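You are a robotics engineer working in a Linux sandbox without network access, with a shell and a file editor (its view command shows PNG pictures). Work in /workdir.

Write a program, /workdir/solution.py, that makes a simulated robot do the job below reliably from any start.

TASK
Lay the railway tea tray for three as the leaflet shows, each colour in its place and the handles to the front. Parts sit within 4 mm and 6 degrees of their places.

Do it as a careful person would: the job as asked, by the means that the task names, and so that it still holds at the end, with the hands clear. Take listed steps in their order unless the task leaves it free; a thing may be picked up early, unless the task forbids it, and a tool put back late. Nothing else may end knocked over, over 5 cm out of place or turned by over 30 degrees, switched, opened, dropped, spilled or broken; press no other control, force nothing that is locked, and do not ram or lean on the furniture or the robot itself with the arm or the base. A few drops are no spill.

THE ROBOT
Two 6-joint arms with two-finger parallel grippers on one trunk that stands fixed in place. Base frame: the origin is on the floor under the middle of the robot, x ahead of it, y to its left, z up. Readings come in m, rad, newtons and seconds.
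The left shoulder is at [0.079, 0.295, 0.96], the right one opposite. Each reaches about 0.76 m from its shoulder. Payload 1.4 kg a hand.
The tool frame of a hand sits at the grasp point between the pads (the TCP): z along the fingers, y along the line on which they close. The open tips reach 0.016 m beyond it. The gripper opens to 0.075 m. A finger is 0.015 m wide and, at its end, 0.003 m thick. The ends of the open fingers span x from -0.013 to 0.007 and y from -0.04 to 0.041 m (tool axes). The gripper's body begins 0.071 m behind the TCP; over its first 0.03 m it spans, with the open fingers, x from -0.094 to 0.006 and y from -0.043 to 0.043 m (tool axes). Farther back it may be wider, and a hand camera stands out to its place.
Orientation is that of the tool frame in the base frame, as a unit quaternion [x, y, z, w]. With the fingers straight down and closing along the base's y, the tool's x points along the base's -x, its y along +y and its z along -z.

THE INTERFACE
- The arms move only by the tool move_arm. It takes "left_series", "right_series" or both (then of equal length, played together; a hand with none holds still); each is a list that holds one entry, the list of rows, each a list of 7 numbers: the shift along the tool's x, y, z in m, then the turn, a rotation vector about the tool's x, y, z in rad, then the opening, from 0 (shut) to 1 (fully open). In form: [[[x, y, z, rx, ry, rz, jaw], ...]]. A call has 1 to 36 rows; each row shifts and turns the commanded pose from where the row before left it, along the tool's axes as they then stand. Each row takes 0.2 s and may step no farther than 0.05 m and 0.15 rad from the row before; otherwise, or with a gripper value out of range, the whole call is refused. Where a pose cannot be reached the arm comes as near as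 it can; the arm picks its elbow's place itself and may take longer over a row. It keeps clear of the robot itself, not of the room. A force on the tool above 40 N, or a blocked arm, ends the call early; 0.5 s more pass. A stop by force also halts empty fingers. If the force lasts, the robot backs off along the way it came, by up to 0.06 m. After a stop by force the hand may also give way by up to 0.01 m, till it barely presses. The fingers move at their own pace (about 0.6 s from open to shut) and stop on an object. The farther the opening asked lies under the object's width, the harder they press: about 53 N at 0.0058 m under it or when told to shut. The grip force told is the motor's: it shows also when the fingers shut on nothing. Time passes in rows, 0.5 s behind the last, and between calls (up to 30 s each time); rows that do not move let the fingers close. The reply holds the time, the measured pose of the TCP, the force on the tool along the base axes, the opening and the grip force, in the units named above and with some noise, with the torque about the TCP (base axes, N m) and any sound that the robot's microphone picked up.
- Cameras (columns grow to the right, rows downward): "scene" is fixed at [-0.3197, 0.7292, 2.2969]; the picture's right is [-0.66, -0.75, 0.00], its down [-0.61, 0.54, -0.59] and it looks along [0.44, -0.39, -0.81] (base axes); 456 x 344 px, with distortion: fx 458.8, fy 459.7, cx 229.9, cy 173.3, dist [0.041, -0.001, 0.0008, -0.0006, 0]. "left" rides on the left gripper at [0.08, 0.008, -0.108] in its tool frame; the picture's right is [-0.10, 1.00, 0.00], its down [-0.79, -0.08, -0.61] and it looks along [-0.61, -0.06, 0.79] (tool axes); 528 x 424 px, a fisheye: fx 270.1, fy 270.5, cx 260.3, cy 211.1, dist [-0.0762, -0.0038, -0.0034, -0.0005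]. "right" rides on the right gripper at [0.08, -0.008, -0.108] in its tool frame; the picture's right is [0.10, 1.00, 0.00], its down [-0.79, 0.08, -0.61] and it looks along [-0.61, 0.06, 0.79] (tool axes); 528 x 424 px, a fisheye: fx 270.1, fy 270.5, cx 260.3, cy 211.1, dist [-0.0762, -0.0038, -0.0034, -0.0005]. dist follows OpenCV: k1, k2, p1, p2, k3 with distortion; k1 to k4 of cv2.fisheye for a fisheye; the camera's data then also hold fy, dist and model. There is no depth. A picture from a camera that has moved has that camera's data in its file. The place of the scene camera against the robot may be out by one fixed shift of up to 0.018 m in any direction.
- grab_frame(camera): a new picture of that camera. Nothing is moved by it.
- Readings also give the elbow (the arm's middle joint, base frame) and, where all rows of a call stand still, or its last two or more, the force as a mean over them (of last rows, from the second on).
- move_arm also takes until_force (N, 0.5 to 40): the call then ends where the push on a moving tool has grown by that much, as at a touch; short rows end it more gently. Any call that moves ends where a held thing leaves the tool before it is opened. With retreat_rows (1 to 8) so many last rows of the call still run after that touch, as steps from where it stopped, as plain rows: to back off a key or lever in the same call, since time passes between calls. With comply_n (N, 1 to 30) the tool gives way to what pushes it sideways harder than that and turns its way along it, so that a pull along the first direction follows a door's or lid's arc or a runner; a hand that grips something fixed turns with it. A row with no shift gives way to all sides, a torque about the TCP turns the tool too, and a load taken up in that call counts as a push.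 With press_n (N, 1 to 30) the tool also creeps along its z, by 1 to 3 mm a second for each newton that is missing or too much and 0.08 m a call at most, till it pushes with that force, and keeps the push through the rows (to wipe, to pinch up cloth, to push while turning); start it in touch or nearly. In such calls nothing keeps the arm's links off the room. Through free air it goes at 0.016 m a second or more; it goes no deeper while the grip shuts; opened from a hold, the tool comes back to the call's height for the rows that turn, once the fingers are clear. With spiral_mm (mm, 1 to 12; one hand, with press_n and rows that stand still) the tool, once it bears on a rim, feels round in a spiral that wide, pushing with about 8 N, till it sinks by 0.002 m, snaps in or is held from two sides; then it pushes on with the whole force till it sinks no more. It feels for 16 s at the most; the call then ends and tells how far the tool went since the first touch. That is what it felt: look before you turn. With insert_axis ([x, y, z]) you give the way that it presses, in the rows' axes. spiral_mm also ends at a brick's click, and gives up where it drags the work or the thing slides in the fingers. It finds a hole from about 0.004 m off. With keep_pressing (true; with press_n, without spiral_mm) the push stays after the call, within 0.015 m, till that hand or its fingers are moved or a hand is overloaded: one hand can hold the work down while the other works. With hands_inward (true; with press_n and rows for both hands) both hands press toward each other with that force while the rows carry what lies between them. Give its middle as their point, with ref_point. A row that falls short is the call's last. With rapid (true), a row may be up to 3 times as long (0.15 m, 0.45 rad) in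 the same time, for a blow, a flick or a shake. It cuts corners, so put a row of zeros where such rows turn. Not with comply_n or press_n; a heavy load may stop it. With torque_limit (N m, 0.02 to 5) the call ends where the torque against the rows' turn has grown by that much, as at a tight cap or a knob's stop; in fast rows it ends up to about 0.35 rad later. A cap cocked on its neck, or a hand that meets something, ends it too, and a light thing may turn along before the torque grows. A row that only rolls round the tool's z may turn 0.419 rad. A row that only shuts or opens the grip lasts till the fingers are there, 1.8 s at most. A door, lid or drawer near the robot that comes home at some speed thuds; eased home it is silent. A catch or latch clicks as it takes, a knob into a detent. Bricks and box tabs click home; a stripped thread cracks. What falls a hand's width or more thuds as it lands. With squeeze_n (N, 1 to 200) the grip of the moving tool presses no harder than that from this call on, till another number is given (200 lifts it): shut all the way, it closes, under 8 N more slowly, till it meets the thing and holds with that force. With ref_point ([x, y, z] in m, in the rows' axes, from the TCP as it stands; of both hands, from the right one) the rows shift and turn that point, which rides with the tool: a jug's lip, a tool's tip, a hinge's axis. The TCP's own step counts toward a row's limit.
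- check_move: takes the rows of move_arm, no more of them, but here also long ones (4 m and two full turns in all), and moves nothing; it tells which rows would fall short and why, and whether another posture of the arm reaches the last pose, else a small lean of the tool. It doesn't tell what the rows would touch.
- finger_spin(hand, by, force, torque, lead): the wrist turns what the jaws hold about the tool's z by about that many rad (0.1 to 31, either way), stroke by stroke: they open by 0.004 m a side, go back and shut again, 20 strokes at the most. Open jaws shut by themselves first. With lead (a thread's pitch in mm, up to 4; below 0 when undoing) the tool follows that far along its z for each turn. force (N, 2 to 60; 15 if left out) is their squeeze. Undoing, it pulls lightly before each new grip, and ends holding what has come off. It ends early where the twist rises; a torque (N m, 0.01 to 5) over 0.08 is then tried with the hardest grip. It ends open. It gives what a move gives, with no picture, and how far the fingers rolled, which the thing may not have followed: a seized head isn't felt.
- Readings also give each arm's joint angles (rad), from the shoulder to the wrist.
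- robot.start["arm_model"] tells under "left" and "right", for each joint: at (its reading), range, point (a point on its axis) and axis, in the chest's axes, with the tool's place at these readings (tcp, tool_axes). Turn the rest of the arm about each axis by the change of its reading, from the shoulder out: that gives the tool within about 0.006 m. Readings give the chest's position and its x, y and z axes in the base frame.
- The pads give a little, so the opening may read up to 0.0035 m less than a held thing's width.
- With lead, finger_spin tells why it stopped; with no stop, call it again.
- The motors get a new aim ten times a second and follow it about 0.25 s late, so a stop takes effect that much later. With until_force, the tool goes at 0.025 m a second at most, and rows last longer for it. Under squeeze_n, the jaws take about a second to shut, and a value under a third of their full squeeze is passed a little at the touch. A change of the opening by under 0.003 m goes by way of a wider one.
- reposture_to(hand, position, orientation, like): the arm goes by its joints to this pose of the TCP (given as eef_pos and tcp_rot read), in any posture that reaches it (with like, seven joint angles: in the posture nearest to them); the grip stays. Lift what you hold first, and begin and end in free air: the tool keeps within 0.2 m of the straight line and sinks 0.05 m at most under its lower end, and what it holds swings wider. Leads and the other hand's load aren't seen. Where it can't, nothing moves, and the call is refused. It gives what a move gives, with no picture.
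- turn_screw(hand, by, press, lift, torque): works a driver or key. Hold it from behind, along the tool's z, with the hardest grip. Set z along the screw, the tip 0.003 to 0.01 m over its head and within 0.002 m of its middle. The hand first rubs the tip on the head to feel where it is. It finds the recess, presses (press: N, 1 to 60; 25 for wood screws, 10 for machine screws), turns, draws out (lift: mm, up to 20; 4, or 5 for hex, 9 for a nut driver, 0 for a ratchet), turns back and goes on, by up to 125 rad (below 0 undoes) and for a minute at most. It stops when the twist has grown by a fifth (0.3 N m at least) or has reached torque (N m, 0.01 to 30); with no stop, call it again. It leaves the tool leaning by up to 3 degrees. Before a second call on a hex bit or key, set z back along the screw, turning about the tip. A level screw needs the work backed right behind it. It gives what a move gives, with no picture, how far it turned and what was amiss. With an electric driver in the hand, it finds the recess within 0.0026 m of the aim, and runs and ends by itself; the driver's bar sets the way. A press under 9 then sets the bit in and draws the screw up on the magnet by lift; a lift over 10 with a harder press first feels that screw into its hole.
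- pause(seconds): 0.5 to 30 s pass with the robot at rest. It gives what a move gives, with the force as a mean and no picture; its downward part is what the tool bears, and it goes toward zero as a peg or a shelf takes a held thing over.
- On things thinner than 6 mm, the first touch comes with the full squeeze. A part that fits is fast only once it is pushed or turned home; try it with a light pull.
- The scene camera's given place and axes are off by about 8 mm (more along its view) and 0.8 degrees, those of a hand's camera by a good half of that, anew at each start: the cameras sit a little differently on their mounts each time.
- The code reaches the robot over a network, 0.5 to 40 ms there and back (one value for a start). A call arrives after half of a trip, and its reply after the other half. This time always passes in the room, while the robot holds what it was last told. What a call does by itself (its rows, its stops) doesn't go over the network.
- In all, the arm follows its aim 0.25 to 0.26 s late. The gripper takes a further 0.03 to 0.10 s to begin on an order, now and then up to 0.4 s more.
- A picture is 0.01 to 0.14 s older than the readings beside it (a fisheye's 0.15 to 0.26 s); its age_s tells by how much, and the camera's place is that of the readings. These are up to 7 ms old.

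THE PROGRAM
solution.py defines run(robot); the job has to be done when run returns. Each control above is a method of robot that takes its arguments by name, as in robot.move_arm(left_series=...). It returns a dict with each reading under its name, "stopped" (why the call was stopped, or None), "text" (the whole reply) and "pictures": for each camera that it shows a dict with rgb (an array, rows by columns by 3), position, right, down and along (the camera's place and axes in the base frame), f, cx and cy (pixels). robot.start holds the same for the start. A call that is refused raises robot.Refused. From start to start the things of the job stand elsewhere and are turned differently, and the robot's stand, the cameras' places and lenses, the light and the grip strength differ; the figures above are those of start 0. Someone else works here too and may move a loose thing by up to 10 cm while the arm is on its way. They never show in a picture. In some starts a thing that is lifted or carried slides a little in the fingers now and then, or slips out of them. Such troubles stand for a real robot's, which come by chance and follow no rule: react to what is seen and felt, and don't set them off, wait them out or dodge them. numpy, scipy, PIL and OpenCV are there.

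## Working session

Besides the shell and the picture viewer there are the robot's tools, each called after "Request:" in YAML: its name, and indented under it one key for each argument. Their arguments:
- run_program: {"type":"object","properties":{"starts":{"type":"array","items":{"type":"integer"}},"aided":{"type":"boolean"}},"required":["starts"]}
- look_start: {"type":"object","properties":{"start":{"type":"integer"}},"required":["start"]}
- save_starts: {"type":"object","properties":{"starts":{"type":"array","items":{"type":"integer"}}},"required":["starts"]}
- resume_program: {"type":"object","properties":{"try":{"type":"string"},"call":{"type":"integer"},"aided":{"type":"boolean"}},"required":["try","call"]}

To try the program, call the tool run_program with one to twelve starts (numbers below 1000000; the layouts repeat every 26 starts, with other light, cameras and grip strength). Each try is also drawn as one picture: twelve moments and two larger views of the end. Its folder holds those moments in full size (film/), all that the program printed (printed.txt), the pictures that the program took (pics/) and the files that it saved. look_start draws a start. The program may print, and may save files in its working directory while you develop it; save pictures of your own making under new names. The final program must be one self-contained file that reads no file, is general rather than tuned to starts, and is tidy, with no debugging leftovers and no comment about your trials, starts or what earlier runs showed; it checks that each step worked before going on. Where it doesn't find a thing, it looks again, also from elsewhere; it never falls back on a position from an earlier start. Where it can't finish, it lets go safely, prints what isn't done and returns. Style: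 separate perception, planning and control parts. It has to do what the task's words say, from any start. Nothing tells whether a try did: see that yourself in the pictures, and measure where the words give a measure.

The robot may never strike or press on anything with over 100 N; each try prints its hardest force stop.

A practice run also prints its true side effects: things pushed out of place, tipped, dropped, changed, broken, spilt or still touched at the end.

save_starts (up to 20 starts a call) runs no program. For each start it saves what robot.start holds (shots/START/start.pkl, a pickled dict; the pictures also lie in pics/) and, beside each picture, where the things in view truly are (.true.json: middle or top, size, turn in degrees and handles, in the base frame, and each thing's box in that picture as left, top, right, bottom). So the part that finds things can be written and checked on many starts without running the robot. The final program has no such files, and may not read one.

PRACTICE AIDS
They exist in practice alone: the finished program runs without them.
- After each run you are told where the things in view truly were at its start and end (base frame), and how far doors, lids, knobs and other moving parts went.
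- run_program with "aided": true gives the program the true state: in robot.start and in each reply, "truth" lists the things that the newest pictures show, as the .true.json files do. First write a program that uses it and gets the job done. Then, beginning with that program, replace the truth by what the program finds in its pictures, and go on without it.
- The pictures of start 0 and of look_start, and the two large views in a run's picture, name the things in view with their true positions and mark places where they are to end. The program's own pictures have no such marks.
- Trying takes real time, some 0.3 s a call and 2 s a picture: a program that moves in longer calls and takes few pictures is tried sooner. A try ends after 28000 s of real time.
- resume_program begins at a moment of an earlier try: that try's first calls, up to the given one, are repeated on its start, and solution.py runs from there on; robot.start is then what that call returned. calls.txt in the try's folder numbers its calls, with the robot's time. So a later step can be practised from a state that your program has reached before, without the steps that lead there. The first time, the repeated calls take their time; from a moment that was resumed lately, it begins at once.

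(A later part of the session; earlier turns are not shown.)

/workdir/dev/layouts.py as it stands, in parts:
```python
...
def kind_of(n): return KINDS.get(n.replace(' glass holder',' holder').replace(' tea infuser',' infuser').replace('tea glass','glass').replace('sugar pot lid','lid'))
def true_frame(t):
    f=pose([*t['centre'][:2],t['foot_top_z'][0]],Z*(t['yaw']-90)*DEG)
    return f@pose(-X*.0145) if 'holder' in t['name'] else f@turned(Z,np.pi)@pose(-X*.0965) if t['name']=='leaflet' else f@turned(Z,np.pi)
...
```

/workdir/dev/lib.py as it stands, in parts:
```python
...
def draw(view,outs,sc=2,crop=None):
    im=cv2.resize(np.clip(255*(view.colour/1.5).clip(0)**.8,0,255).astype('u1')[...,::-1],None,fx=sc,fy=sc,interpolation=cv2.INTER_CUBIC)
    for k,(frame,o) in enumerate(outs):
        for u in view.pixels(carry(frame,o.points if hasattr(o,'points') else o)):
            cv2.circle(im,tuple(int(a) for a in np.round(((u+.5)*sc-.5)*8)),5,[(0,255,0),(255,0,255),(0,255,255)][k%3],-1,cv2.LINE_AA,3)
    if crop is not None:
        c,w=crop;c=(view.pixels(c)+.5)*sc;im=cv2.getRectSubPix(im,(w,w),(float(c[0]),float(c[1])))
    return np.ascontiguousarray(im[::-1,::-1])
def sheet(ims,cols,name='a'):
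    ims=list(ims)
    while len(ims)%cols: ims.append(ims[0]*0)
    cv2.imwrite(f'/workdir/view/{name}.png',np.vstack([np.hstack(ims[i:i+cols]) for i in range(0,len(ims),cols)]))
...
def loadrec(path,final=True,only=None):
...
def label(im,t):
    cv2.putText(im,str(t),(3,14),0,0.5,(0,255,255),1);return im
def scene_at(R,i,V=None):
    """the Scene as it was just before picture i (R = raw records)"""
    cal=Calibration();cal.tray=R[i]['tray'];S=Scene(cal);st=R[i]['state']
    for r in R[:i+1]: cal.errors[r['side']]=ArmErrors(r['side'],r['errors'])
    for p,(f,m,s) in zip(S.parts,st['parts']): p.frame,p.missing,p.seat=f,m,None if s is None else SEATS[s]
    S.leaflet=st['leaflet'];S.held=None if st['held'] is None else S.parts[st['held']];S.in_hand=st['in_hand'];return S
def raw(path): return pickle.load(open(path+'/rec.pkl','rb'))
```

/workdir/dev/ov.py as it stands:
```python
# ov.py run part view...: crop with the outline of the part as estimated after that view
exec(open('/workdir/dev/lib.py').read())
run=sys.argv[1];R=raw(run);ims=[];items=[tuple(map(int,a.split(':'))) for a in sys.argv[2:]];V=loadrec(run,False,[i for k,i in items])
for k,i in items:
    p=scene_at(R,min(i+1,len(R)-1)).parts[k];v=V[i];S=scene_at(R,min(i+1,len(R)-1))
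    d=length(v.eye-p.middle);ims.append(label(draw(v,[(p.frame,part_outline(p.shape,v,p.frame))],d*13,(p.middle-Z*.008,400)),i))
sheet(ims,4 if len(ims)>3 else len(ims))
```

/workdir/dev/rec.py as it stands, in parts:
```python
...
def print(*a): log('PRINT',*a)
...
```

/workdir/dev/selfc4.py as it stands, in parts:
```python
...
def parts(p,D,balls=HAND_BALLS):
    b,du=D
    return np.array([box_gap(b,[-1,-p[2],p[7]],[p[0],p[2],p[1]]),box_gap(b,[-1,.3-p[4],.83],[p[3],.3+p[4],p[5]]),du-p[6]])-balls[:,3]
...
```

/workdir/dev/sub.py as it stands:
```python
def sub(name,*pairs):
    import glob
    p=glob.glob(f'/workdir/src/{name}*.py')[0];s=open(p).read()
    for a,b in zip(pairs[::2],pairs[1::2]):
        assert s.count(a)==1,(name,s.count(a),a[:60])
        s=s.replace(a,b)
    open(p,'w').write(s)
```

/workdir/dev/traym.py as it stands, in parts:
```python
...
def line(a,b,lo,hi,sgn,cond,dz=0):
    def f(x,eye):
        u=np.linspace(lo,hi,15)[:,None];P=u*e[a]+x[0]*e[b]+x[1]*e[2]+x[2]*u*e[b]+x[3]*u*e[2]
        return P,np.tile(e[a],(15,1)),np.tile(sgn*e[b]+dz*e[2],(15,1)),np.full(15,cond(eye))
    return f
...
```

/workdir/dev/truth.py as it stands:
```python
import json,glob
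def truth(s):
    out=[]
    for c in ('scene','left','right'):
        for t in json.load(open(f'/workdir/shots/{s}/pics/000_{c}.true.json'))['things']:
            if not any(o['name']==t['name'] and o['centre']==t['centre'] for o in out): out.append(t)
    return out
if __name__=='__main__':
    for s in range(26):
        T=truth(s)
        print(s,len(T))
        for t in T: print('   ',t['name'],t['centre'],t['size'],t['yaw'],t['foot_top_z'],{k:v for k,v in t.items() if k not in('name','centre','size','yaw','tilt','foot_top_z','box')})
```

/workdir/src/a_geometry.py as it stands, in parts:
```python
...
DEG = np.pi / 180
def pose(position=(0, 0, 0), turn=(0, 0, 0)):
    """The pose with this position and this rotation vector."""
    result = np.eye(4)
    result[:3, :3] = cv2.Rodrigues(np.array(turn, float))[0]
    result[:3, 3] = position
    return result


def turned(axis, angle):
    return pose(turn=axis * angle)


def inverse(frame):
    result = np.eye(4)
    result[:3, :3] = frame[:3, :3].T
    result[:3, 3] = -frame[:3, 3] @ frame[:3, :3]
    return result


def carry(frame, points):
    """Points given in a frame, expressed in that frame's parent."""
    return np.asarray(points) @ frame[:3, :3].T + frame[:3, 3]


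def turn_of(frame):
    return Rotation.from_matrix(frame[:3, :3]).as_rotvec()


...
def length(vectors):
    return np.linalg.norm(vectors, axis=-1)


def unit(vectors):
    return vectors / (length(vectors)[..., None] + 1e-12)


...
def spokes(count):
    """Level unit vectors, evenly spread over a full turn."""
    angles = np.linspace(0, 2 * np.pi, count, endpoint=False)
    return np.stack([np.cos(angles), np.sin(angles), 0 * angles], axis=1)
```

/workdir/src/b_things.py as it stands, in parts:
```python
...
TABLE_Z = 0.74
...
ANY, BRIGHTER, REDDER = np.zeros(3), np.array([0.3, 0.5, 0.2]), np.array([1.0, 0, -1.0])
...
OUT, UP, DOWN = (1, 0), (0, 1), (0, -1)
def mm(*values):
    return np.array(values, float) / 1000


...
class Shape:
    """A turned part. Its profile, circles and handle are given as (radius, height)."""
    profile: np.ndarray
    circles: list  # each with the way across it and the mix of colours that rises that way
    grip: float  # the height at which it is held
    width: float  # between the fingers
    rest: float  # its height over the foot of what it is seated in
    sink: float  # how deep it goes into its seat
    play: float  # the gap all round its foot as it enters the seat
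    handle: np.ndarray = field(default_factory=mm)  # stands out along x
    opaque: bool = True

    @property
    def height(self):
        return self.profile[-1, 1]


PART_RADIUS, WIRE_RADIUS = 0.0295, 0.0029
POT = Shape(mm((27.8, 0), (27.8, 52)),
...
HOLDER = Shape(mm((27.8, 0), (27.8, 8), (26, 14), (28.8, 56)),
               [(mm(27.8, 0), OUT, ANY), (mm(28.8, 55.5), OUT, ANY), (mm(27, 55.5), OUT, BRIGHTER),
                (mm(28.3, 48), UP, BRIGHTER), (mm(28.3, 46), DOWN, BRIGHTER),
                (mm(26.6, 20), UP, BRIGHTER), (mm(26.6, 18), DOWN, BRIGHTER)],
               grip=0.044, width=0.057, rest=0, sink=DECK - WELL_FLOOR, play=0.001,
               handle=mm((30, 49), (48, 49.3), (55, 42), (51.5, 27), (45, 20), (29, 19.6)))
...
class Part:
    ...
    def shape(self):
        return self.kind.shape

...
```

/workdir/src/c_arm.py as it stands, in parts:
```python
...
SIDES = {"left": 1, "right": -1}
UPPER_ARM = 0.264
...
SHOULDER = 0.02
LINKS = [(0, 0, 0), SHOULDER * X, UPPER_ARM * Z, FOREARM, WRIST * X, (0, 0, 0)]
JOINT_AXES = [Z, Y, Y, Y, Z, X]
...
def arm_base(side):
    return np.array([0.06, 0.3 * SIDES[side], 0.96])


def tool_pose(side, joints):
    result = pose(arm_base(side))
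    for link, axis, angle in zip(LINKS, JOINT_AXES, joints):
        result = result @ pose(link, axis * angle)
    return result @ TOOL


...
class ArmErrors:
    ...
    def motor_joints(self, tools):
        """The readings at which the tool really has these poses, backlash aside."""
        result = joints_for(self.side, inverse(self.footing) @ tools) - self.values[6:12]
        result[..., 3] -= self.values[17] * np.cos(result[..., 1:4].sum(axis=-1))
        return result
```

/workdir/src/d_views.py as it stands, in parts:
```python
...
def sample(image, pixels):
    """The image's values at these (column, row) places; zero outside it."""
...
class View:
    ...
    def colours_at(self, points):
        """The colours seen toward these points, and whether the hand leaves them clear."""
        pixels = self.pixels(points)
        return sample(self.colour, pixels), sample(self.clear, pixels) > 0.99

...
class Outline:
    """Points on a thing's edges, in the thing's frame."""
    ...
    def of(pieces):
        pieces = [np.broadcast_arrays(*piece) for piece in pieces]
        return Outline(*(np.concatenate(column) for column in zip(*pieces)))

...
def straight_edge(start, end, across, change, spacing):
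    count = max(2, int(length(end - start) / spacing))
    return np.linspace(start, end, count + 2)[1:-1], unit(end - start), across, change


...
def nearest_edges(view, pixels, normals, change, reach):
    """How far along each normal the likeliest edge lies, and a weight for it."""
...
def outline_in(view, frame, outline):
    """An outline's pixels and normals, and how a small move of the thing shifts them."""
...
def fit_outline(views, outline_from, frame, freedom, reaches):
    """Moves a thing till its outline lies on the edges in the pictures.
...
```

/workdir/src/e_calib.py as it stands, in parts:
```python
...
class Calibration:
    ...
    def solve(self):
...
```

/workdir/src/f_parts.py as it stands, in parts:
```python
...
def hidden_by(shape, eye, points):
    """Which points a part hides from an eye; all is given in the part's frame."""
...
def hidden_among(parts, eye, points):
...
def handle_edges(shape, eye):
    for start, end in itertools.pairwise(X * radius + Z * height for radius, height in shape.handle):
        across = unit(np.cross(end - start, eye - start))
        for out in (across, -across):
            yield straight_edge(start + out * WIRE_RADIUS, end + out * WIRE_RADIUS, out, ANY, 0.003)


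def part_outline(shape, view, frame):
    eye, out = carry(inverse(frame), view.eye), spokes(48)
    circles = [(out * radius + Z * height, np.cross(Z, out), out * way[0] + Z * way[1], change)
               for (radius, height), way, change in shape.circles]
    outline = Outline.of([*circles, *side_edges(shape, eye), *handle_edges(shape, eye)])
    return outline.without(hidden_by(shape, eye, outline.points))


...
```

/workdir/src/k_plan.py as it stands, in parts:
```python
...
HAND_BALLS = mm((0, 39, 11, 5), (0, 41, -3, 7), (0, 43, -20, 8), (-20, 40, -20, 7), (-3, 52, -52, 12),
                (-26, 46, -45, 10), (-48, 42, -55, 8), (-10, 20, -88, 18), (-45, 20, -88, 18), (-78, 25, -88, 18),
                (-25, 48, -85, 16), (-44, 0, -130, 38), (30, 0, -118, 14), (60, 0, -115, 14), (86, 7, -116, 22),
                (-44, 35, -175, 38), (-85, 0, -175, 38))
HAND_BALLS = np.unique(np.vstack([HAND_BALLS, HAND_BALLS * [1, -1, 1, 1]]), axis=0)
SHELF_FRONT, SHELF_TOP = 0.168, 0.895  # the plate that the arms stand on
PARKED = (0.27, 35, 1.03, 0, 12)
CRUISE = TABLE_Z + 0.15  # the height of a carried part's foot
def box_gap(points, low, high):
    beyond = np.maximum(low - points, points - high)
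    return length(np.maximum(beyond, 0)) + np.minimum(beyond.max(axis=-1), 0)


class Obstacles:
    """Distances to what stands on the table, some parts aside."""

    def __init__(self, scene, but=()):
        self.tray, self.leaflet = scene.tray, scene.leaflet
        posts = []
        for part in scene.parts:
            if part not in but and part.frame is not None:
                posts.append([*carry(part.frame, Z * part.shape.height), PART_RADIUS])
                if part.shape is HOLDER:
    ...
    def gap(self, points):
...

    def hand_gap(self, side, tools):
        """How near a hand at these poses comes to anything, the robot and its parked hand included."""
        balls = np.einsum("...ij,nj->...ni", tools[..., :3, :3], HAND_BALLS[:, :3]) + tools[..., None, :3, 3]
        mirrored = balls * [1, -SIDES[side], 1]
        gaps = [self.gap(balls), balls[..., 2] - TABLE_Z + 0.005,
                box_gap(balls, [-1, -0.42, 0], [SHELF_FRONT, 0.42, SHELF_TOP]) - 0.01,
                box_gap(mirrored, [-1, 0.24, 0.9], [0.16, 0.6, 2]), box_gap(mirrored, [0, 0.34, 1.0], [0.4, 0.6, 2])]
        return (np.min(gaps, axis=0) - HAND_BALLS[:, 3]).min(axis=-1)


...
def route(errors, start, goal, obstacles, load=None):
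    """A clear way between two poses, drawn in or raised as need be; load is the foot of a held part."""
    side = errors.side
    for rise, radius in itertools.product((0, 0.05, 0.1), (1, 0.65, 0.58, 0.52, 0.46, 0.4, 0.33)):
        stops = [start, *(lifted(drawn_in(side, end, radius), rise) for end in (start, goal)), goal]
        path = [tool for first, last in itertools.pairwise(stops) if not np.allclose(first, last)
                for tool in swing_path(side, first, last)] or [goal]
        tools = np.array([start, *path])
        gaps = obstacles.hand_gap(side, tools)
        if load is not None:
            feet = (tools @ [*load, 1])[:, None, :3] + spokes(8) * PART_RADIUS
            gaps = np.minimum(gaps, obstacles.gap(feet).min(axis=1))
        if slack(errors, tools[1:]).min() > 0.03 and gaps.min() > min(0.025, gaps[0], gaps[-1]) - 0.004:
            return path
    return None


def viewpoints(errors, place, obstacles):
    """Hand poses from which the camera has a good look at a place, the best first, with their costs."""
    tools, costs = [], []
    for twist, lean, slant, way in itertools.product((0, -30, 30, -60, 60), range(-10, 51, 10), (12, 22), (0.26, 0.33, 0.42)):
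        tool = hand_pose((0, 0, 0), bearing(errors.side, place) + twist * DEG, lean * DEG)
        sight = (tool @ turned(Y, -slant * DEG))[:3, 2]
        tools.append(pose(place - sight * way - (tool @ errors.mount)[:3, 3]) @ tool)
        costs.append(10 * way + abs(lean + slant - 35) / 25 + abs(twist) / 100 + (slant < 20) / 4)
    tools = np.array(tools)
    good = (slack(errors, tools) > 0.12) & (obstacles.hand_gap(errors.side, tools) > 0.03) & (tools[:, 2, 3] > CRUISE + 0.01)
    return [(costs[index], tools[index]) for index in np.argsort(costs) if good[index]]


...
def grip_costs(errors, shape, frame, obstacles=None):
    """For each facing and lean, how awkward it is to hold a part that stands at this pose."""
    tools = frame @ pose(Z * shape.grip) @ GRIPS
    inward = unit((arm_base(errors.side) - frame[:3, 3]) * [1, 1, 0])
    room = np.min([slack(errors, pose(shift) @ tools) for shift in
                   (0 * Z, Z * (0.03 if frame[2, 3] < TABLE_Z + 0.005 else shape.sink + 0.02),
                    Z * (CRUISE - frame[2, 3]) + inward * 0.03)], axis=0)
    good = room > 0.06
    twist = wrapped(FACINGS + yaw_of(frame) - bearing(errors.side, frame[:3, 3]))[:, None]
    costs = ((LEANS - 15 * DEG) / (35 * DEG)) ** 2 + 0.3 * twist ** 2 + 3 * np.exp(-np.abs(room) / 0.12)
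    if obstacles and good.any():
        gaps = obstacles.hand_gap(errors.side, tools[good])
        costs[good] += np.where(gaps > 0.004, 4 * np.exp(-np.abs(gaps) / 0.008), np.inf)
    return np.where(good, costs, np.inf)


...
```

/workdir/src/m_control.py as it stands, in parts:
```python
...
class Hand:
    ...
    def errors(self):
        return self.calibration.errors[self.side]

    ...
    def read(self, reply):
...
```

```bash
cd /workdir && python - <<'EOF'
exec(open('dev/sub.py').read())
sub('a_','''def turned(axis, angle):
    return pose(turn=axis * angle)
''','''def turned(axis, angles):
    """The turn about an axis by one angle, or by each of many."""
    x, y, z = axis
    cross = np.array([[0, -z, y, 0], [z, 0, -x, 0], [-y, x, 0, 0], [0, 0, 0, 0]])
    angles = np.asarray(angles)[..., None, None]
    return np.eye(4) + np.sin(angles) * cross + (1 - np.cos(angles)) * (cross @ cross)
''')
sub('c_','''    for link, axis, angle in zip(LINKS, JOINT_AXES, joints):
        result = result @ pose(link, axis * angle)
''','''    for link, axis, angles in zip(LINKS, JOINT_AXES, np.moveaxis(joints, -1, 0)):
        result = result @ pose(link) @ turned(axis, angles)
''')
sub('k_','''SHELF_FRONT, SHELF_TOP = 0.168, 0.895  # the plate that the arms stand on
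''','''# Boxes round the robot's own parts, as the left hand finds them.
SHELF, PEDESTAL = ([-1, -0.425, 0.79], [0.168, 0.425, 0.86]), ([-1, 0.245, 0.8], [0.11, 0.355, 0.985])
OTHER_ARM, OTHER_HAND = ([-1, -0.6, 0.8], [0.16, -0.24, 2]), ([0, -0.6, 1.0], [0.4, -0.34, 2])
UPPER_ARM_RADIUS = 0.05
''','''    def hand_gap(self, side, tools):
        """How near a hand at these poses comes to anything, the robot and its parked hand included."""
        balls = np.einsum("...ij,nj->...ni", tools[..., :3, :3], HAND_BALLS[:, :3]) + tools[..., None, :3, 3]
        mirrored = balls * [1, -SIDES[side], 1]
        gaps = [self.gap(balls), balls[..., 2] - TABLE_Z + 0.005,
                box_gap(balls, [-1, -0.42, 0], [SHELF_FRONT, 0.42, SHELF_TOP]) - 0.01,
                box_gap(mirrored, [-1, 0.24, 0.9], [0.16, 0.6, 2]), box_gap(mirrored, [0, 0.34, 1.0], [0.4, 0.6, 2])]
        return (np.min(gaps, axis=0) - HAND_BALLS[:, 3]).min(axis=-1)
''','''    def hand_gap(self, errors, tools):
        """How near a hand at these poses comes to anything; the robot keeps off itself by its readings."""
        joints = np.nan_to_num(errors.motor_joints(tools))
        balls, as_read = hand_balls(tools), hand_balls(tool_pose(errors.side, joints))
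        gaps = [self.gap(balls), balls[..., 2] - TABLE_Z + 0.005,
                robot_gap(errors.side, joints, balls), robot_gap(errors.side, joints, as_read)]
        return (np.min(gaps, axis=0) - HAND_BALLS[:, 3]).min(axis=-1)
''','''class Obstacles:
''','''def hand_balls(tools):
    return np.einsum("...ij,nj->...ni", tools[..., :3, :3], HAND_BALLS[:, :3]) + tools[..., None, :3, 3]


def robot_gap(side, joints, points):
    """How far points of a hand are from the robot's frame, from their own upper arm and from the parked arm."""
    shoulder = pose(arm_base(side)) @ turned(Z, joints[..., 0]) @ pose(SHOULDER * X) @ turned(Y, joints[..., 1])
    local = (points - shoulder[..., None, :3, 3]) @ shoulder[..., :3, :3]
    gaps = [box_gap(points * [1, SIDES[side], 1], *box) for box in (SHELF, PEDESTAL, OTHER_ARM, OTHER_HAND)]
    return np.min([*gaps, box_gap(local, 0 * Z, UPPER_ARM * Z) - UPPER_ARM_RADIUS], axis=0)


class Obstacles:
''','gaps = obstacles.hand_gap(side, tools)','gaps = obstacles.hand_gap(errors, tools)','(obstacles.hand_gap(errors.side, tools) > 0.03)','(obstacles.hand_gap(errors, tools) > 0.03)','obstacles.hand_gap(errors.side, tools[good])','obstacles.hand_gap(errors, tools[good])')
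EOF
python dev/layouts.py 4; grep -v "head pan" runs/011_start10/log.txt | cut -c1-200 | sed -n 28,100p
```

```text
4 sug:R20(3) lid:R20(1) sil:R-10(9)R20(2) bra:L10(5) cop:R20(4) gla:R20(0) gla:L20(1) gla:L46(3) gre:L20(0) bla:R10(1) red:L30(1) 4s
[ 181 #118 v41] aim [-0.5 -0.1  0.3] share 0.51 [88.8 89.5]
[ 184 #121 v42] aim [ 6.6  0.  -2.1] share 0.52 [60.2 21.7]
[ 190 #126 v42] opening 56.300000000000004 [-3.9  3.2  0. ]
[ 190 #127 v43] held [29.3 -0.1 28.1] change [-0.1 -0.1  3.4] axis [ 3.  -0.8] share 0.57
[ 193 #129 v44] held [29.3 -0.  28.3] change [ 0.1  0.1 -0.1] axis [ 3.  -0.7] share 0.54
[ 196 #131 v45] held [29.3 -0.1 27.4] change [-0.6  0.3  0.6] axis [-0.1  0.2] share 0.52
[ 199 #133 v46] held [29.1 -0.2 27.2] change [-0.  -0.1  0.2] axis [ 4.2 -2.7] share 0.57
[ 200 #134 v46] tray [0.7 0.4 0. ] hover [-1.1  1.6 -3.1]
[ 212 #143 v46] settled [-0.7 -0.5 -0. ] down [ 0.7 -0.1  0.2] [ 4.  -1.  -1.3]
[ 212 #144 v47] held [29.1 -0.4 26.5] change [-0.5  0.2  0.5] axis [-0.7  0.7] share 0.49
[ 212 #144 v47] seen [0.2 0.1 0.7] high 1.1
[ 215 #147 v48] confirm [ 1.   0.1 -0.7] [1.6 2.3 9.7] share 0.49
[ 217 #148 v48] ===== brass holder (middle well) left lean 10 cost 6.1 False [393.  132.8] [404.2 342.8]
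[ 225 #153 v50] aim [ 0.8 -1.1  1.1] share 0.58 [ 96.6 169. ]
[ 228 #156 v51] aim [ 0.6  0.9 -1.1] share 0.62 [ 95.2 166.9]
[ 231 #158 v51] opening 56.9 [-0.4 -0.2 -3.2]
[ 231 #159 v52] held [ 6.8  0.1 40.4] change [0.2 0.3 3. ] axis [-1.5 -1. ] share 0.56
[ 234 #161 v53] held [ 7.1  0.2 38.5] change [-0.5 -0.3  1.8] axis [-2.  -1.7] share 0.58
[ 238 #163 v54] held [ 6.8 -0.1 40.5] change [ 0.1 -0.6 -1.9] axis [ 0.  -0.5] share 0.53
[ 241 #165 v55] held [ 6.7 -0.1 40.3] change [-0.1 -0.   0.2] axis [0.7 0.1] share 0.58
[ 248 #169 v55] ===== brass holder (middle well) left lean 30 cost 2.7 True [401.8 342.7] [548.4  52.9]
[ 257 #174 v57] aim [-0.1 -0.1 -0.8] share 0.61 [ 99.3 155.7]
[ 260 #177 v58] aim [ 0.2  1.6 -1.3] share 0.53 [98.8 95.2]
[ 266 #182 v58] opening 57.0 [-2.9 -1.9 -2.5]
[ 266 #183 v59] held [18.   0.1 37.7] change [0.8 3.2 2.3] axis [-0.2 -1.3] share 0.55
[ 268 #185 v60] held [18.  -0.  37.6] change [ 0.1 -0.1  0.1] axis [-0.8 -1.2] share 0.55
[ 273 #187 v61] held [18.4  0.  37.2] change [-0.4  0.3  0.2] axis [ 0.5 -0.6] share 0.52
[ 276 #189 v62] held [18.5  0.2 37.3] change [ 0.   0.2 -0.2] axis [ 4.3 -2.2] share 0.51
[ 277 #190 v62] tray [-0.1  0.1  1. ] hover [-1.4  1.2 -1.7]
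[ 288 #198 v62] settled [-0.2 -0.1  0.2] down [ 0.6 -0.5  4.8] [ 3.5 -2.1  0.3]
[ 289 #199 v62] home [ 4.9 -2.1  2.3] [-0.1  0.3  2.7]
[ 289 #200 v63] held [22.3  0.8 35.7] change [-3.3  2.5 -0.5] axis [ 4.2 -2.7] share 0.44
[ 289 #200 v63] seen [1.6 0.4 1.8] high 4.2
[ 292 #203 v64] confirm [0.7 1.6 1.5] [-4.2 -5.4  5.6] share 0.58
[ 292 #203 v64] PRINT brass holder (middle well): the brass holder does not sit right
[ 296 #206 v64] ===== brass holder (middle well) left lean 30 cost 3.3 True [549.1  54.5] [548.4  52.9]
[ 300 #211 v66] aim [-3.   1.8  2.4] share 0.53 [ 99.3 147.9]
[ 304 #214 v67] aim [-2.1 -0.9 -0.2] share 0.45 [98.8 96.9]
[ 309 #218 v67] opening 57.9 [ 0.  -0.2  4. ]
[ 309 #219 v68] held [19.2 -0.  35.6] change [ 1.1 -0.5  3.6] axis [-0.4  0.9] share 0.45
[ 312 #221 v69] held [19.2 -0.1 36.3] change [ 0.3 -0.2 -0.6] axis [0.6 1.2] share 0.56
[ 313 #223 v70] held [19.  -0.3 36.3] change [ 0.1 -0.2  0.1] axis [ 0.5 -0.2] share 0.56
[ 315 #225 v71] held [19.3 -0.2 36.5] change [-0.1  0.1 -0.3] axis [ 5.3 -2.8] share 0.61
[ 317 #226 v71] tray [ 0.3 -0.   0.6] hover [-2.5 -0.1  0.4]
[ 324 #230 v71] settled [-0.6 -0.4 -0.4] down [-1.4  0.4  9.4] [ 1.1 -0.5  2.1]
[ 324 #231 v71] home [ 0.8 -0.4  9.7] [-1.7  0.7  5.6]
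[ 324 #232 v72] held [20.5 -0.1 35.2] change [-1.5  0.8  0.5] axis [ 1.  -0.4] share 0.53
[ 324 #232 v72] seen [-0.7  0.4 10.2] high 10.7
[ 326 #234 v73] held [20.7 -0.2 33. ] change [-1.1  0.3  1.9] axis [ 3.6 -1.5] share 0.49
[ 328 #235 v73] tray [0.7 1.1 0.8] hover [-4.1  1.2  2.6]
[ 340 #244 v73] settled [ 1.2 -0.9  2.4] down [ 2.7 -1.5 12.6] [0.2 0.3 2.4]
[ 340 #245 v73] home [ 3.8 -2.5 12.1] [-0.3  0.3  5.5]
[ 340 #246 v74] held [24.8  0.2 30.9] change [-4.   2.4 -0.4] axis [ 5.5 -3.1] share 0.44
[ 340 #246 v74] seen [-0.2 -0.2 11.7] high 14.8
[ 342 #248 v75] held [25.8  0.4 30.5] change [-0.9  0.6 -0.1] axis [ 6.1 -3.3] share 0.47
[ 344 #249 v75] tray [ 0.3 -0.2  0.6] hover [-2.3  0.7  1.2]
[ 350 #252 v75] settled [ 0.4  0.4 -0.8] down [ 3.2 -0.9  9.4] [ 1.6 -1.5  1.8]
[ 350 #253 v75] home [ 3.  -1.4  9.1] [-0.9  0.3  2.9]
[ 350 #254 v76] held [27.9  0.4 28.2] change [-2.8  1.4  0.3] axis [ 2.9 -0.9] share 0.36
[ 350 #254 v76] seen [ 0.2 -0.1  9.4] high 10.9
[ 352 #256 v77] held [26.7  0.4 30.5] change [ 2.1 -1.  -1. ] axis [ 3.9 -1.6] share 0.48
[ 354 #257 v77] tray [ 0.3 -0.4  0.4] hover [ 2.  -1.6  2.2]
[ 362 #262 v77] settled [0.1 0.  1.1] down [ 2.3 -1.6  8. ] [ 1.9 -0.5  1.5]
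[ 363 #263 v77] home [ 2.9 -2.1  7.4] [-1.5  1.   3.8]
[ 363 #264 v78] held [27.2  1.  30.6] change [ 0.1  0.7 -0.4] axis [ 1.5 -1.6] share 0.50
[ 363 #264 v78] seen [ 2.9 -1.4  7. ] high 8.0
[ 365 #266 v79] held [26.8  0.8 30.8] change [ 0.3 -0.5  0. ] axis [ 2.9 -1.3] share 0.42
[ 366 #267 v79] tray [ 0.6 -0.7  0.4] hover [-1.3  1.6 -1.7]
[ 376 #274 v79] settled [ 0.2 -0.3 -0.1] down [ 1.1 -0.9  7. ] [1.2 0.8 1.1]
[ 377 #275 v79] home [ 4.2 -2.2  7.1] [-0.9 -0.3  3.5]
[ 377 #276 v80] held [28.6  1.2 30. ] change [-1.4  1.3 -0.6] axis [ 3.5 -1.8] share 0.43
[ 377 #276 v80] seen [ 2.8 -1.   6.4] high 8.4
[ 379 #278 v81] held [27.9  1.1 31.6] change [ 1.4 -0.9 -0.7] axis [ 3.7 -1.9] share 0.48
```

```bash
cd /workdir && cat > dev/crop.py <<'EOF'
# crop.py run part:view...: plain crops
exec(open('/workdir/dev/lib.py').read())
run=sys.argv[1];R=raw(run);ims=[];items=[tuple(map(int,a.split(':'))) for a in sys.argv[2:]];V=loadrec(run,False,[i for k,i in items])
for k,i in items:
    p=scene_at(R,min(i+1,len(R)-1)).parts[k];v=V[i]
    d=length(v.eye-p.middle);ims.append(label(draw(v,[],d*13,(p.middle-Z*.004,480)),i))
sheet(ims,3 if len(ims)>2 else len(ims))
EOF
python dev/crop.py runs/011_start10 2:41 2:46 2:48 3:50 3:57 3:62; cp view/a.png view/b.png; python dev/ov.py runs/011_start10 2:41 2:42 2:46 2:48 3:50 3:57 3:62 3:71
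```

```text
(no output)
```

View /workdir/view/b.png

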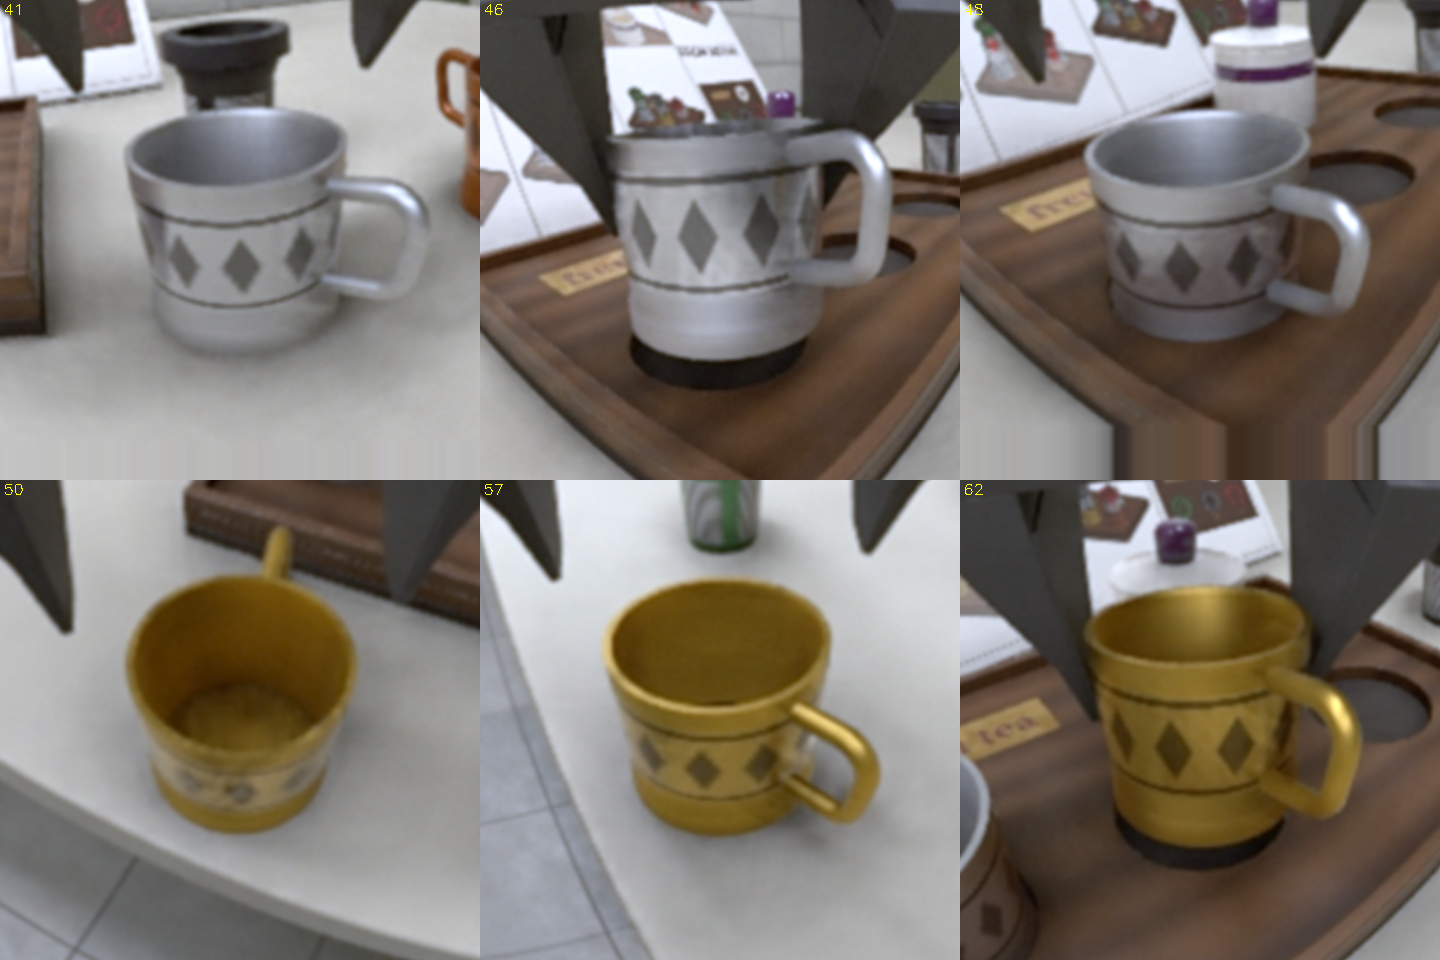

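View /workdir/view/a.png

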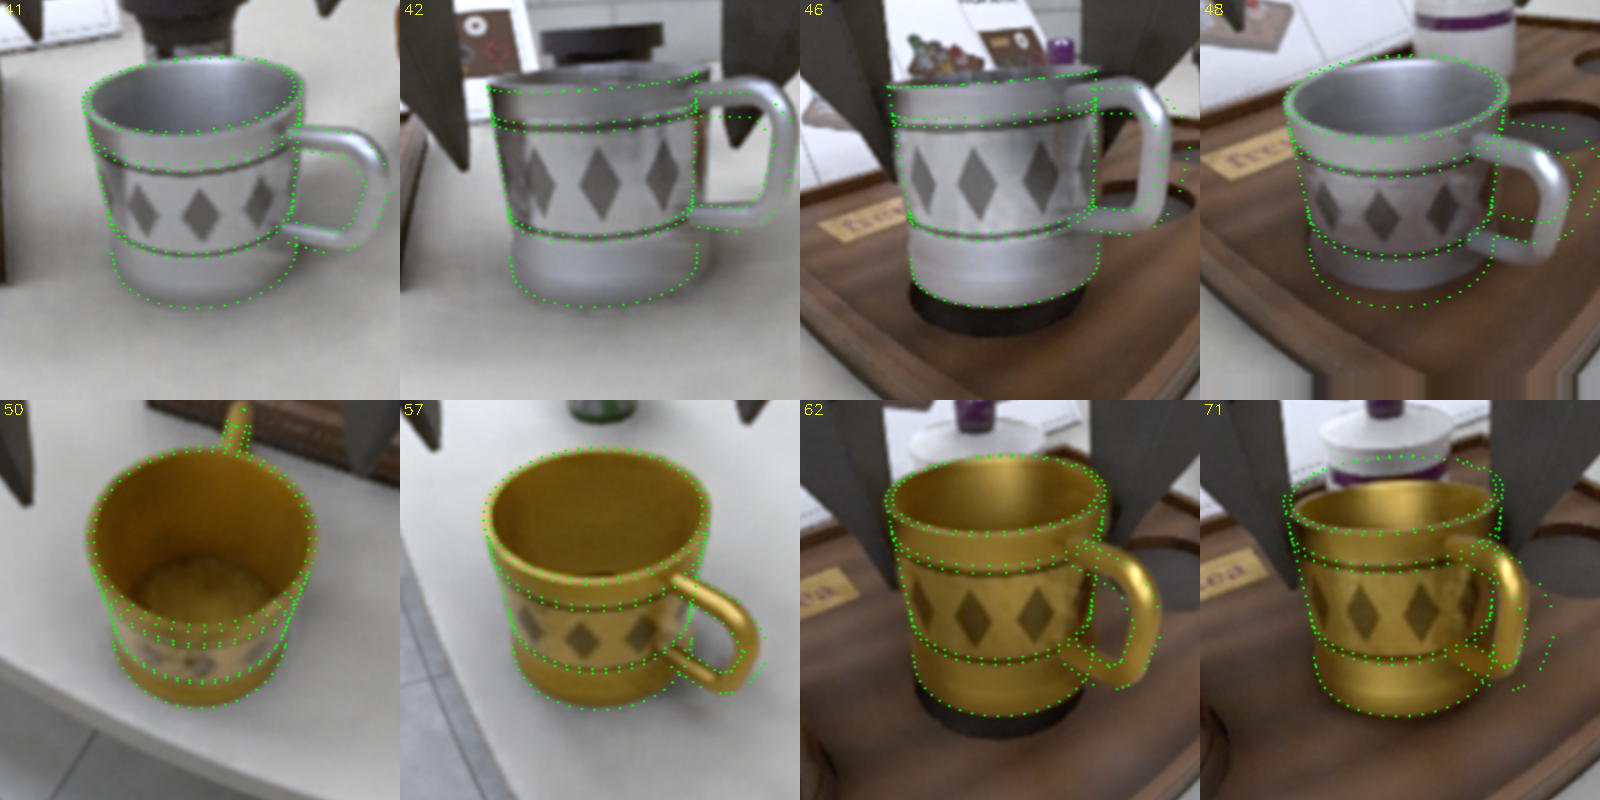

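```bash
cd /workdir && cat > dev/cases.py <<'EOF'
exec(open('/workdir/dev/layouts.py').read().split("if __name__")[0])
def to_mine(R):
    """truth frame -> program frame"""
    return R[-1]['tray']@inverse(true_frame(next(t for r in R for t in r['truth'] if t['name']=='well tray')))
def cases(runs,shape,far=.25,standing=True):
    """(view, true frame, kind, other parts) for parts of this shape that stand upright, alone and near the camera"""
    out=[]
    for run in runs:
        R=raw(run);M=to_mine(R);V=loadrec(run)
        for r,v in zip(R,V):
            P=[(Part(kind_of(t['name']),M@true_frame(t),False),t) for t in r['truth'] if kind_of(t['name'])]
            for p,t in P:
                O=[o for o,_ in P if o is not p]
                if p.shape is shape and t['tilt']==0 and length(v.eye-p.middle)<far and v.colours_at(p.middle+spokes(8)*.02)[1].all() and all(length((o.middle-p.middle)[:2])>.03 for o in O) and (t['foot_top_z'][0]<.7405 or not standing):
                    v.run=run;out.append((v,p.frame,p.kind,O))
    return out
EOF
python - <<'EOF'
exec(open('/workdir/dev/cases.py').read())
C=cases(['runs/010_start6','runs/011_start10','runs/011_start22','runs/011_start4'],HOLDER,.19);print(len(C))
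ims=[]
for v,f,k,O in C:
    fit=fit_outline([v],lambda v,f:part_outline(HOLDER,v,f),f,np.diag([.001,.001,.001,0,0,0]),(4,3,2,2));f=fit.frame
    e=carry(inverse(f),v.eye);a0=np.arctan2(e[1],e[0]);el=np.arctan2(e[2]-.03,length(e[:2]))
    if el>40*DEG: continue
    a0=round(a0/DEG/30)*30
    A,H=np.meshgrid((a0+np.arange(-60,60,.25))*DEG,np.arange(.058,-.002,-.0002));r=np.interp(H,*HOLDER.profile.T[::-1])
    c=v.colours_at(carry(f,np.dstack([r*np.cos(A),r*np.sin(A),H])))[0];im=np.ascontiguousarray(np.clip(255*(c/1.3)**.8,0,255).astype('u1')[...,::-1])
    for x in range(0,480,120): cv2.line(im,(x,0),(x,300),(0,255,0))
    for z in range(0,58,10): cv2.line(im,(0,290-z*5),(12,290-z*5),(0,0,255))
    ims.append(label(im,a0))
sheet(ims[:9],3)
EOF
```

```text
39
```

View /workdir/view/a.png

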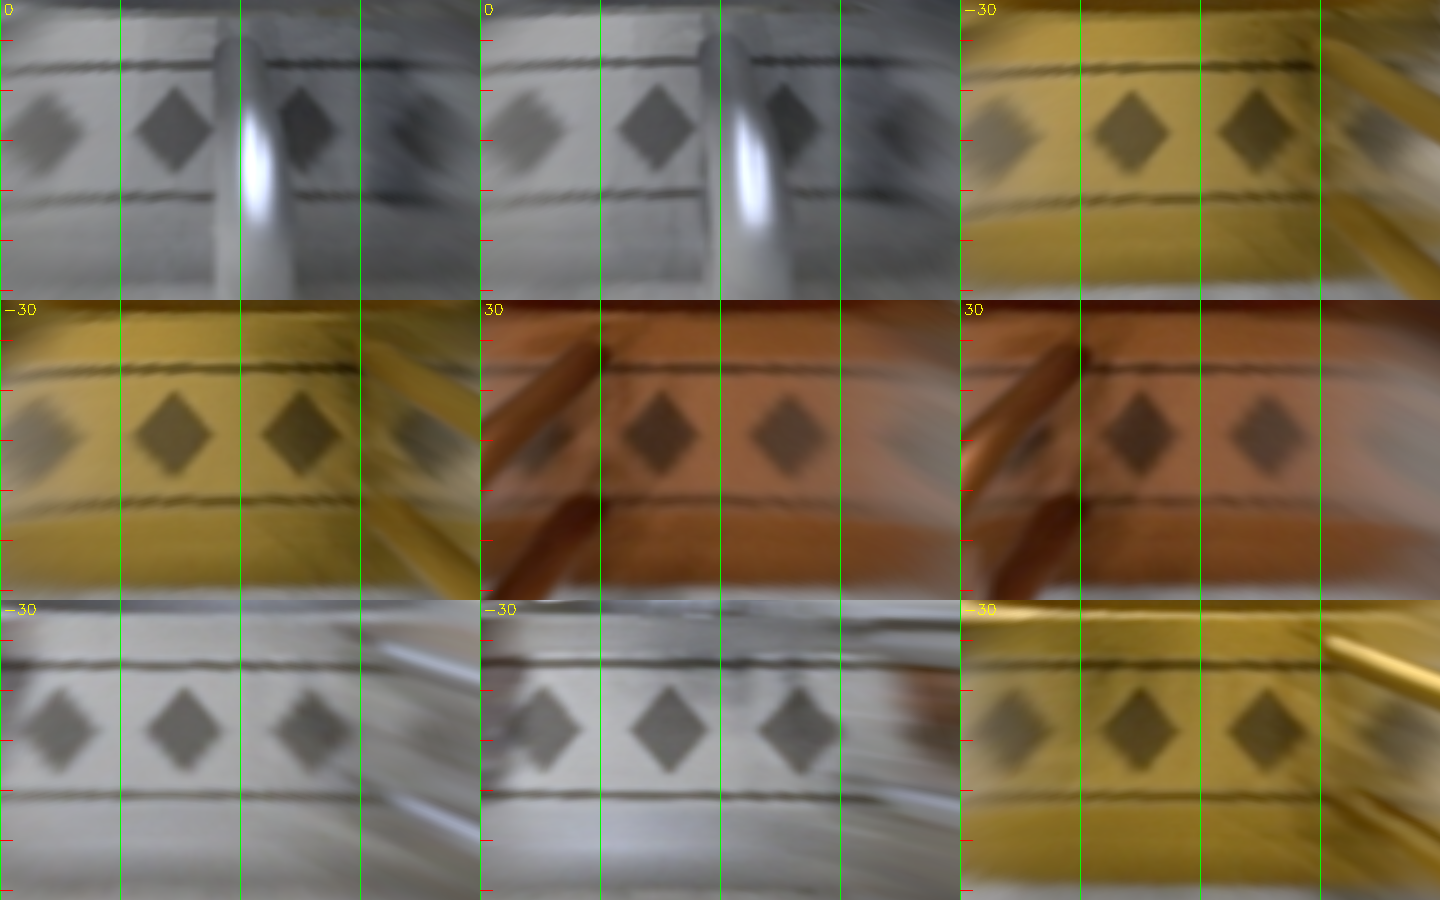

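```bash
cd /workdir && python - <<'EOF'
exec(open('dev/sub.py').read())
sub('b_','''    handle: np.ndarray = field(default_factory=mm)  # stands out along x
''','''    handle: np.ndarray = field(default_factory=mm)  # stands out along x
    pattern: list = field(default_factory=list)  # the corners of dark patches on its wall
''','''PART_RADIUS, WIRE_RADIUS''','''def all_round(corners, count):
    return [carry(turned(Z, (index + 0.5) * 2 * np.pi / count), corners) for index in range(count)]


PART_RADIUS, WIRE_RADIUS''')
sub('f_','''def part_outline(shape''','''def pattern_edges(shape, eye):
    for corners in shape.pattern:
        middle = corners.mean(axis=0)
        if unit(middle[:2]) @ unit(eye - middle)[:2] > 0.25:
            for start, end in zip(corners, np.roll(corners, 1, axis=0)):
                yield straight_edge(start, end, (start + end) / 2 - middle, BRIGHTER, 0.003)


def part_outline(shape''','*handle_edges(shape, eye)])\n    return outline.without','*handle_edges(shape, eye), *pattern_edges(shape, eye)])\n    return outline.without')
EOF
cat > dev/bundle.py <<'EOF'
exec(open('/workdir/dev/cases.py').read())
from dataclasses import replace
def pieces(shape,v,f):
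    eye,out=carry(inverse(f),v.eye),spokes(48);P=[];N=[]
    for k,((r,h),way,ch) in enumerate(shape.circles):
        P.append((out*r+Z*h,np.cross(Z,out),out*way[0]+Z*way[1],ch));N+=['c%d%s'%(k,'n' if o@eye>r else 'f') for o in out]
    for nm,g in (('s',side_edges),('h',handle_edges),('p',pattern_edges)):
        for k,e in enumerate(g(shape,eye)): P.append(e);N+=[nm+str(k//2 if nm!='p' else k%4)]*len(e[0])
    return Outline.of(P),np.array(N)
def bundle(C,make,p0,sig,skip=(),reaches=(5,4,3,2,2,2),prior=(.0015,.0015,.001,.004,.004,.008)):
    names=list(p0);p0=np.array([p0[n] for n in names],float);p=p0.copy();F=[c[1].copy() for c in C];mk=lambda p:make(**dict(zip(names,p)))
    sig=np.array([sig.get(n,3) for n in names]);W=np.diag(1/np.array(prior)**2)
    for reach in reaches:
        H=np.diag(1/sig**2);g=-(p-p0)/sig**2;back=[];stats=[]
        for (v,f0,k,O),f in zip(C,F):
            sh=mk(p);o,N=pieces(sh,v,f);px,nr,J=outline_in(v,f,o);pts=carry(f,o.points)
            ok=(sample(v.clear,px)>.99)&~hidden_by(sh,carry(inverse(f),v.eye),o.points)&~hidden_among([x for x in O if x.shape.opaque],v.eye,pts)
            A=[]
            for d in np.eye(len(p))*1e-5:
                o2=pieces(mk(p+d),v,f)[0];A.append(((o2.points-o.points)*J[:,:3]).sum(1)/1e-5 if len(o2.points)==len(o.points) else 0*J[:,0])
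            A=np.array(A).T;gap,w=nearest_edges(v,px,nr,o.change,reach);wd=max(.7,reach/3)
            rise=(sample(v.colour,px+nr*(gap+1)[:,None])-sample(v.colour,px+nr*(gap-1)[:,None])).mean(1)
            stats.append((N[ok],gap[ok],w[ok],rise[ok]))
            t=ok*~np.isin(N,skip)*w/(1+(gap/wd)**2)**2/wd**2
            d0=inverse(f0)@f;d0=np.r_[d0[:3,3],turn_of(d0)]
            U=np.linalg.inv(J.T*t@J+W);B=J.T*t@A;b=J.T@(t*gap)-W@d0
            H+=A.T*t@A-B.T@U@B;g+=A.T@(t*gap)-B.T@U@b;back.append((U,B,b))
        dp=np.linalg.solve(H,g);p+=dp;F=[f@pose(*np.split(U@(b-B@dp),2)) for f,(U,B,b) in zip(F,back)]
    print(' '.join('%s=%.2f(%.2f)'%x for x in zip(names,p,np.sqrt(np.diag(np.linalg.inv(H))))))
    N,gap,w,rise=(np.concatenate(c) for c in zip(*stats));m=(w>0)&(abs(gap)<.7)
    print(' | '.join('%s n%d m%.2f w%.2f +%.2f'%(n,(N==n).sum(),m[N==n].mean(),w[m&(N==n)].mean(),(rise[m&(N==n)]>0).mean()) for n in np.unique(N) if (m&(N==n)).any()))
    D=np.array([np.r_[(f-c[1])[:3,3]*1e3,turn_of(inverse(c[1])@f)/DEG,((f-c[1])[:3,3]@unit(f[:3,3]-c[0].eye))*1e3] for f,c in zip(F,C)]);print('pose',D.mean(0),D.std(0))
    return mk(p),F
def show(C,sh,F,idx,cols=4):
    sheet([label(draw(C[i][0],[(F[i],part_outline(sh,C[i][0],F[i]))],length(C[i][0].eye-F[i][:3,3])*(9.5 if sh.height<.08 else 7.5),(F[i][:3,3]+Z*sh.height/2,380)),i) for i in idx],cols)
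RUNS=['runs/010_start6','runs/011_start10','runs/011_start22','runs/011_start4']
EOF
cat > dev/b_holder.py <<'EOF'
exec(open('/workdir/dev/bundle.py').read())
def make(rf,r8,rw,rt,zt,ri,zi,r1,z1,r2,z2,lw,rd,zd,dh,dw,ds,wire,**h):
    global WIRE_RADIUS;WIRE_RADIUS=wire/1e3
    return replace(HOLDER,profile=mm((r8,0),(r8,8),(rw,14),(rt,56)),circles=[(mm(rf,0.5),OUT,ANY),(mm(rt,zt),OUT,ANY),(mm(ri,zi),OUT,BRIGHTER),(mm(r1,z1+lw),UP,BRIGHTER),(mm(r1,z1-lw),DOWN,BRIGHTER),(mm(r2,z2+lw),UP,BRIGHTER),(mm(r2,z2-lw),DOWN,BRIGHTER)],
      handle=mm((32,h['a']),(h['b'],h['c']),(h['d'],h['e']),(h['f'],h['g']),(h['h'],h['i']),(31,h['j'])),pattern=all_round(mm((rd+ds,0,zd+dh),(rd-.4,dw,zd),(rd-ds,0,zd-dh),(rd-.4,-dw,zd)),12))
C=cases(RUNS,HOLDER,.3);print(len(C))
sh,F=bundle(C,make,dict(rf=27.6,r8=27.8,rw=26.3,rt=29,zt=55.5,ri=27,zi=55.5,r1=29,z1=45.2,r2=27.5,z2=18.8,lw=.9,rd=28.5,zd=32,dh=9,dw=4.8,ds=.5,wire=2.9,a=49,b=48,c=49.3,d=55,e=42,f=52,g=27,h=46,i=20,j=19.6),{},skip=('c1n','c2f'),reaches=(5,5,4,3,3,2,2,2))
near=[i for i,c in enumerate(C) if length(c[0].eye-c[1][:3,3])<.2];show(C,sh,F,near[::len(near)//8][:8])
EOF
python dev/b_holder.py
```

```text
82
rf=27.69(0.05) r8=27.78(0.05) rw=26.25(0.05) rt=29.41(0.04) zt=53.83(0.13) ri=27.09(0.06) zi=54.16(0.09) r1=28.94(0.04) z1=45.10(0.07) r2=27.57(0.04) z2=19.64(0.07) lw=0.99(0.01) rd=28.22(0.03) zd=32.25(0.07) dh=9.19(0.09) dw=4.71(0.04) ds=0.66(0.05) wire=2.78(0.01) a=49.62(0.13) b=49.17(0.16) c=51.93(0.11) d=54.82(0.09) e=45.83(0.19) f=52.23(0.11) g=28.14(0.31) h=47.50(0.45) i=24.45(0.19) j=21.65(0.16)
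c0f n120 m0.68 w0.65 +0.90 | c0n n1593 m0.78 w0.68 +0.96 | c1f n646 m0.76 w0.77 +0.55 | c1n n1512 m0.42 w0.63 +0.39 | c2f n643 m0.43 w0.75 +1.00 | c2n n734 m0.73 w0.64 +1.00 | c3f n109 m0.54 w0.72 +1.00 | c3n n1538 m0.51 w0.58 +1.00 | c4f n134 m0.15 w0.50 +1.00 | c4n n1544 m0.69 w0.56 +1.00 | c5f n240 m0.32 w0.63 +1.00 | c5n n1618 m0.60 w0.50 +1.00 | c6f n256 m0.18 w0.47 +1.00 | c6n n1615 m0.37 w0.51 +1.00 | h0 n691 m0.70 w0.71 +0.64 | h1 n294 m0.63 w0.69 +0.69 | h2 n700 m0.73 w0.68 +0.71 | h3 n258 m0.68 w0.66 +0.79 | h4 n573 m0.67 w0.63 +0.71 | p0 n816 m0.83 w0.53 +1.00 | p1 n815 m0.80 w0.52 +1.00 | p2 n814 m0.84 w0.53 +1.00 | p3 n812 m0.83 w0.54 +1.00 | s0 n312 m0.71 w0.63 +0.88 | s1 n2015 m0.58 w0.70 +0.78
pose [ 0.16 -0.42 -0.13  0.01 -0.01  0.03 -0.02] [0.73 0.95 0.64 0.05 0.07 0.28 0.73]
```

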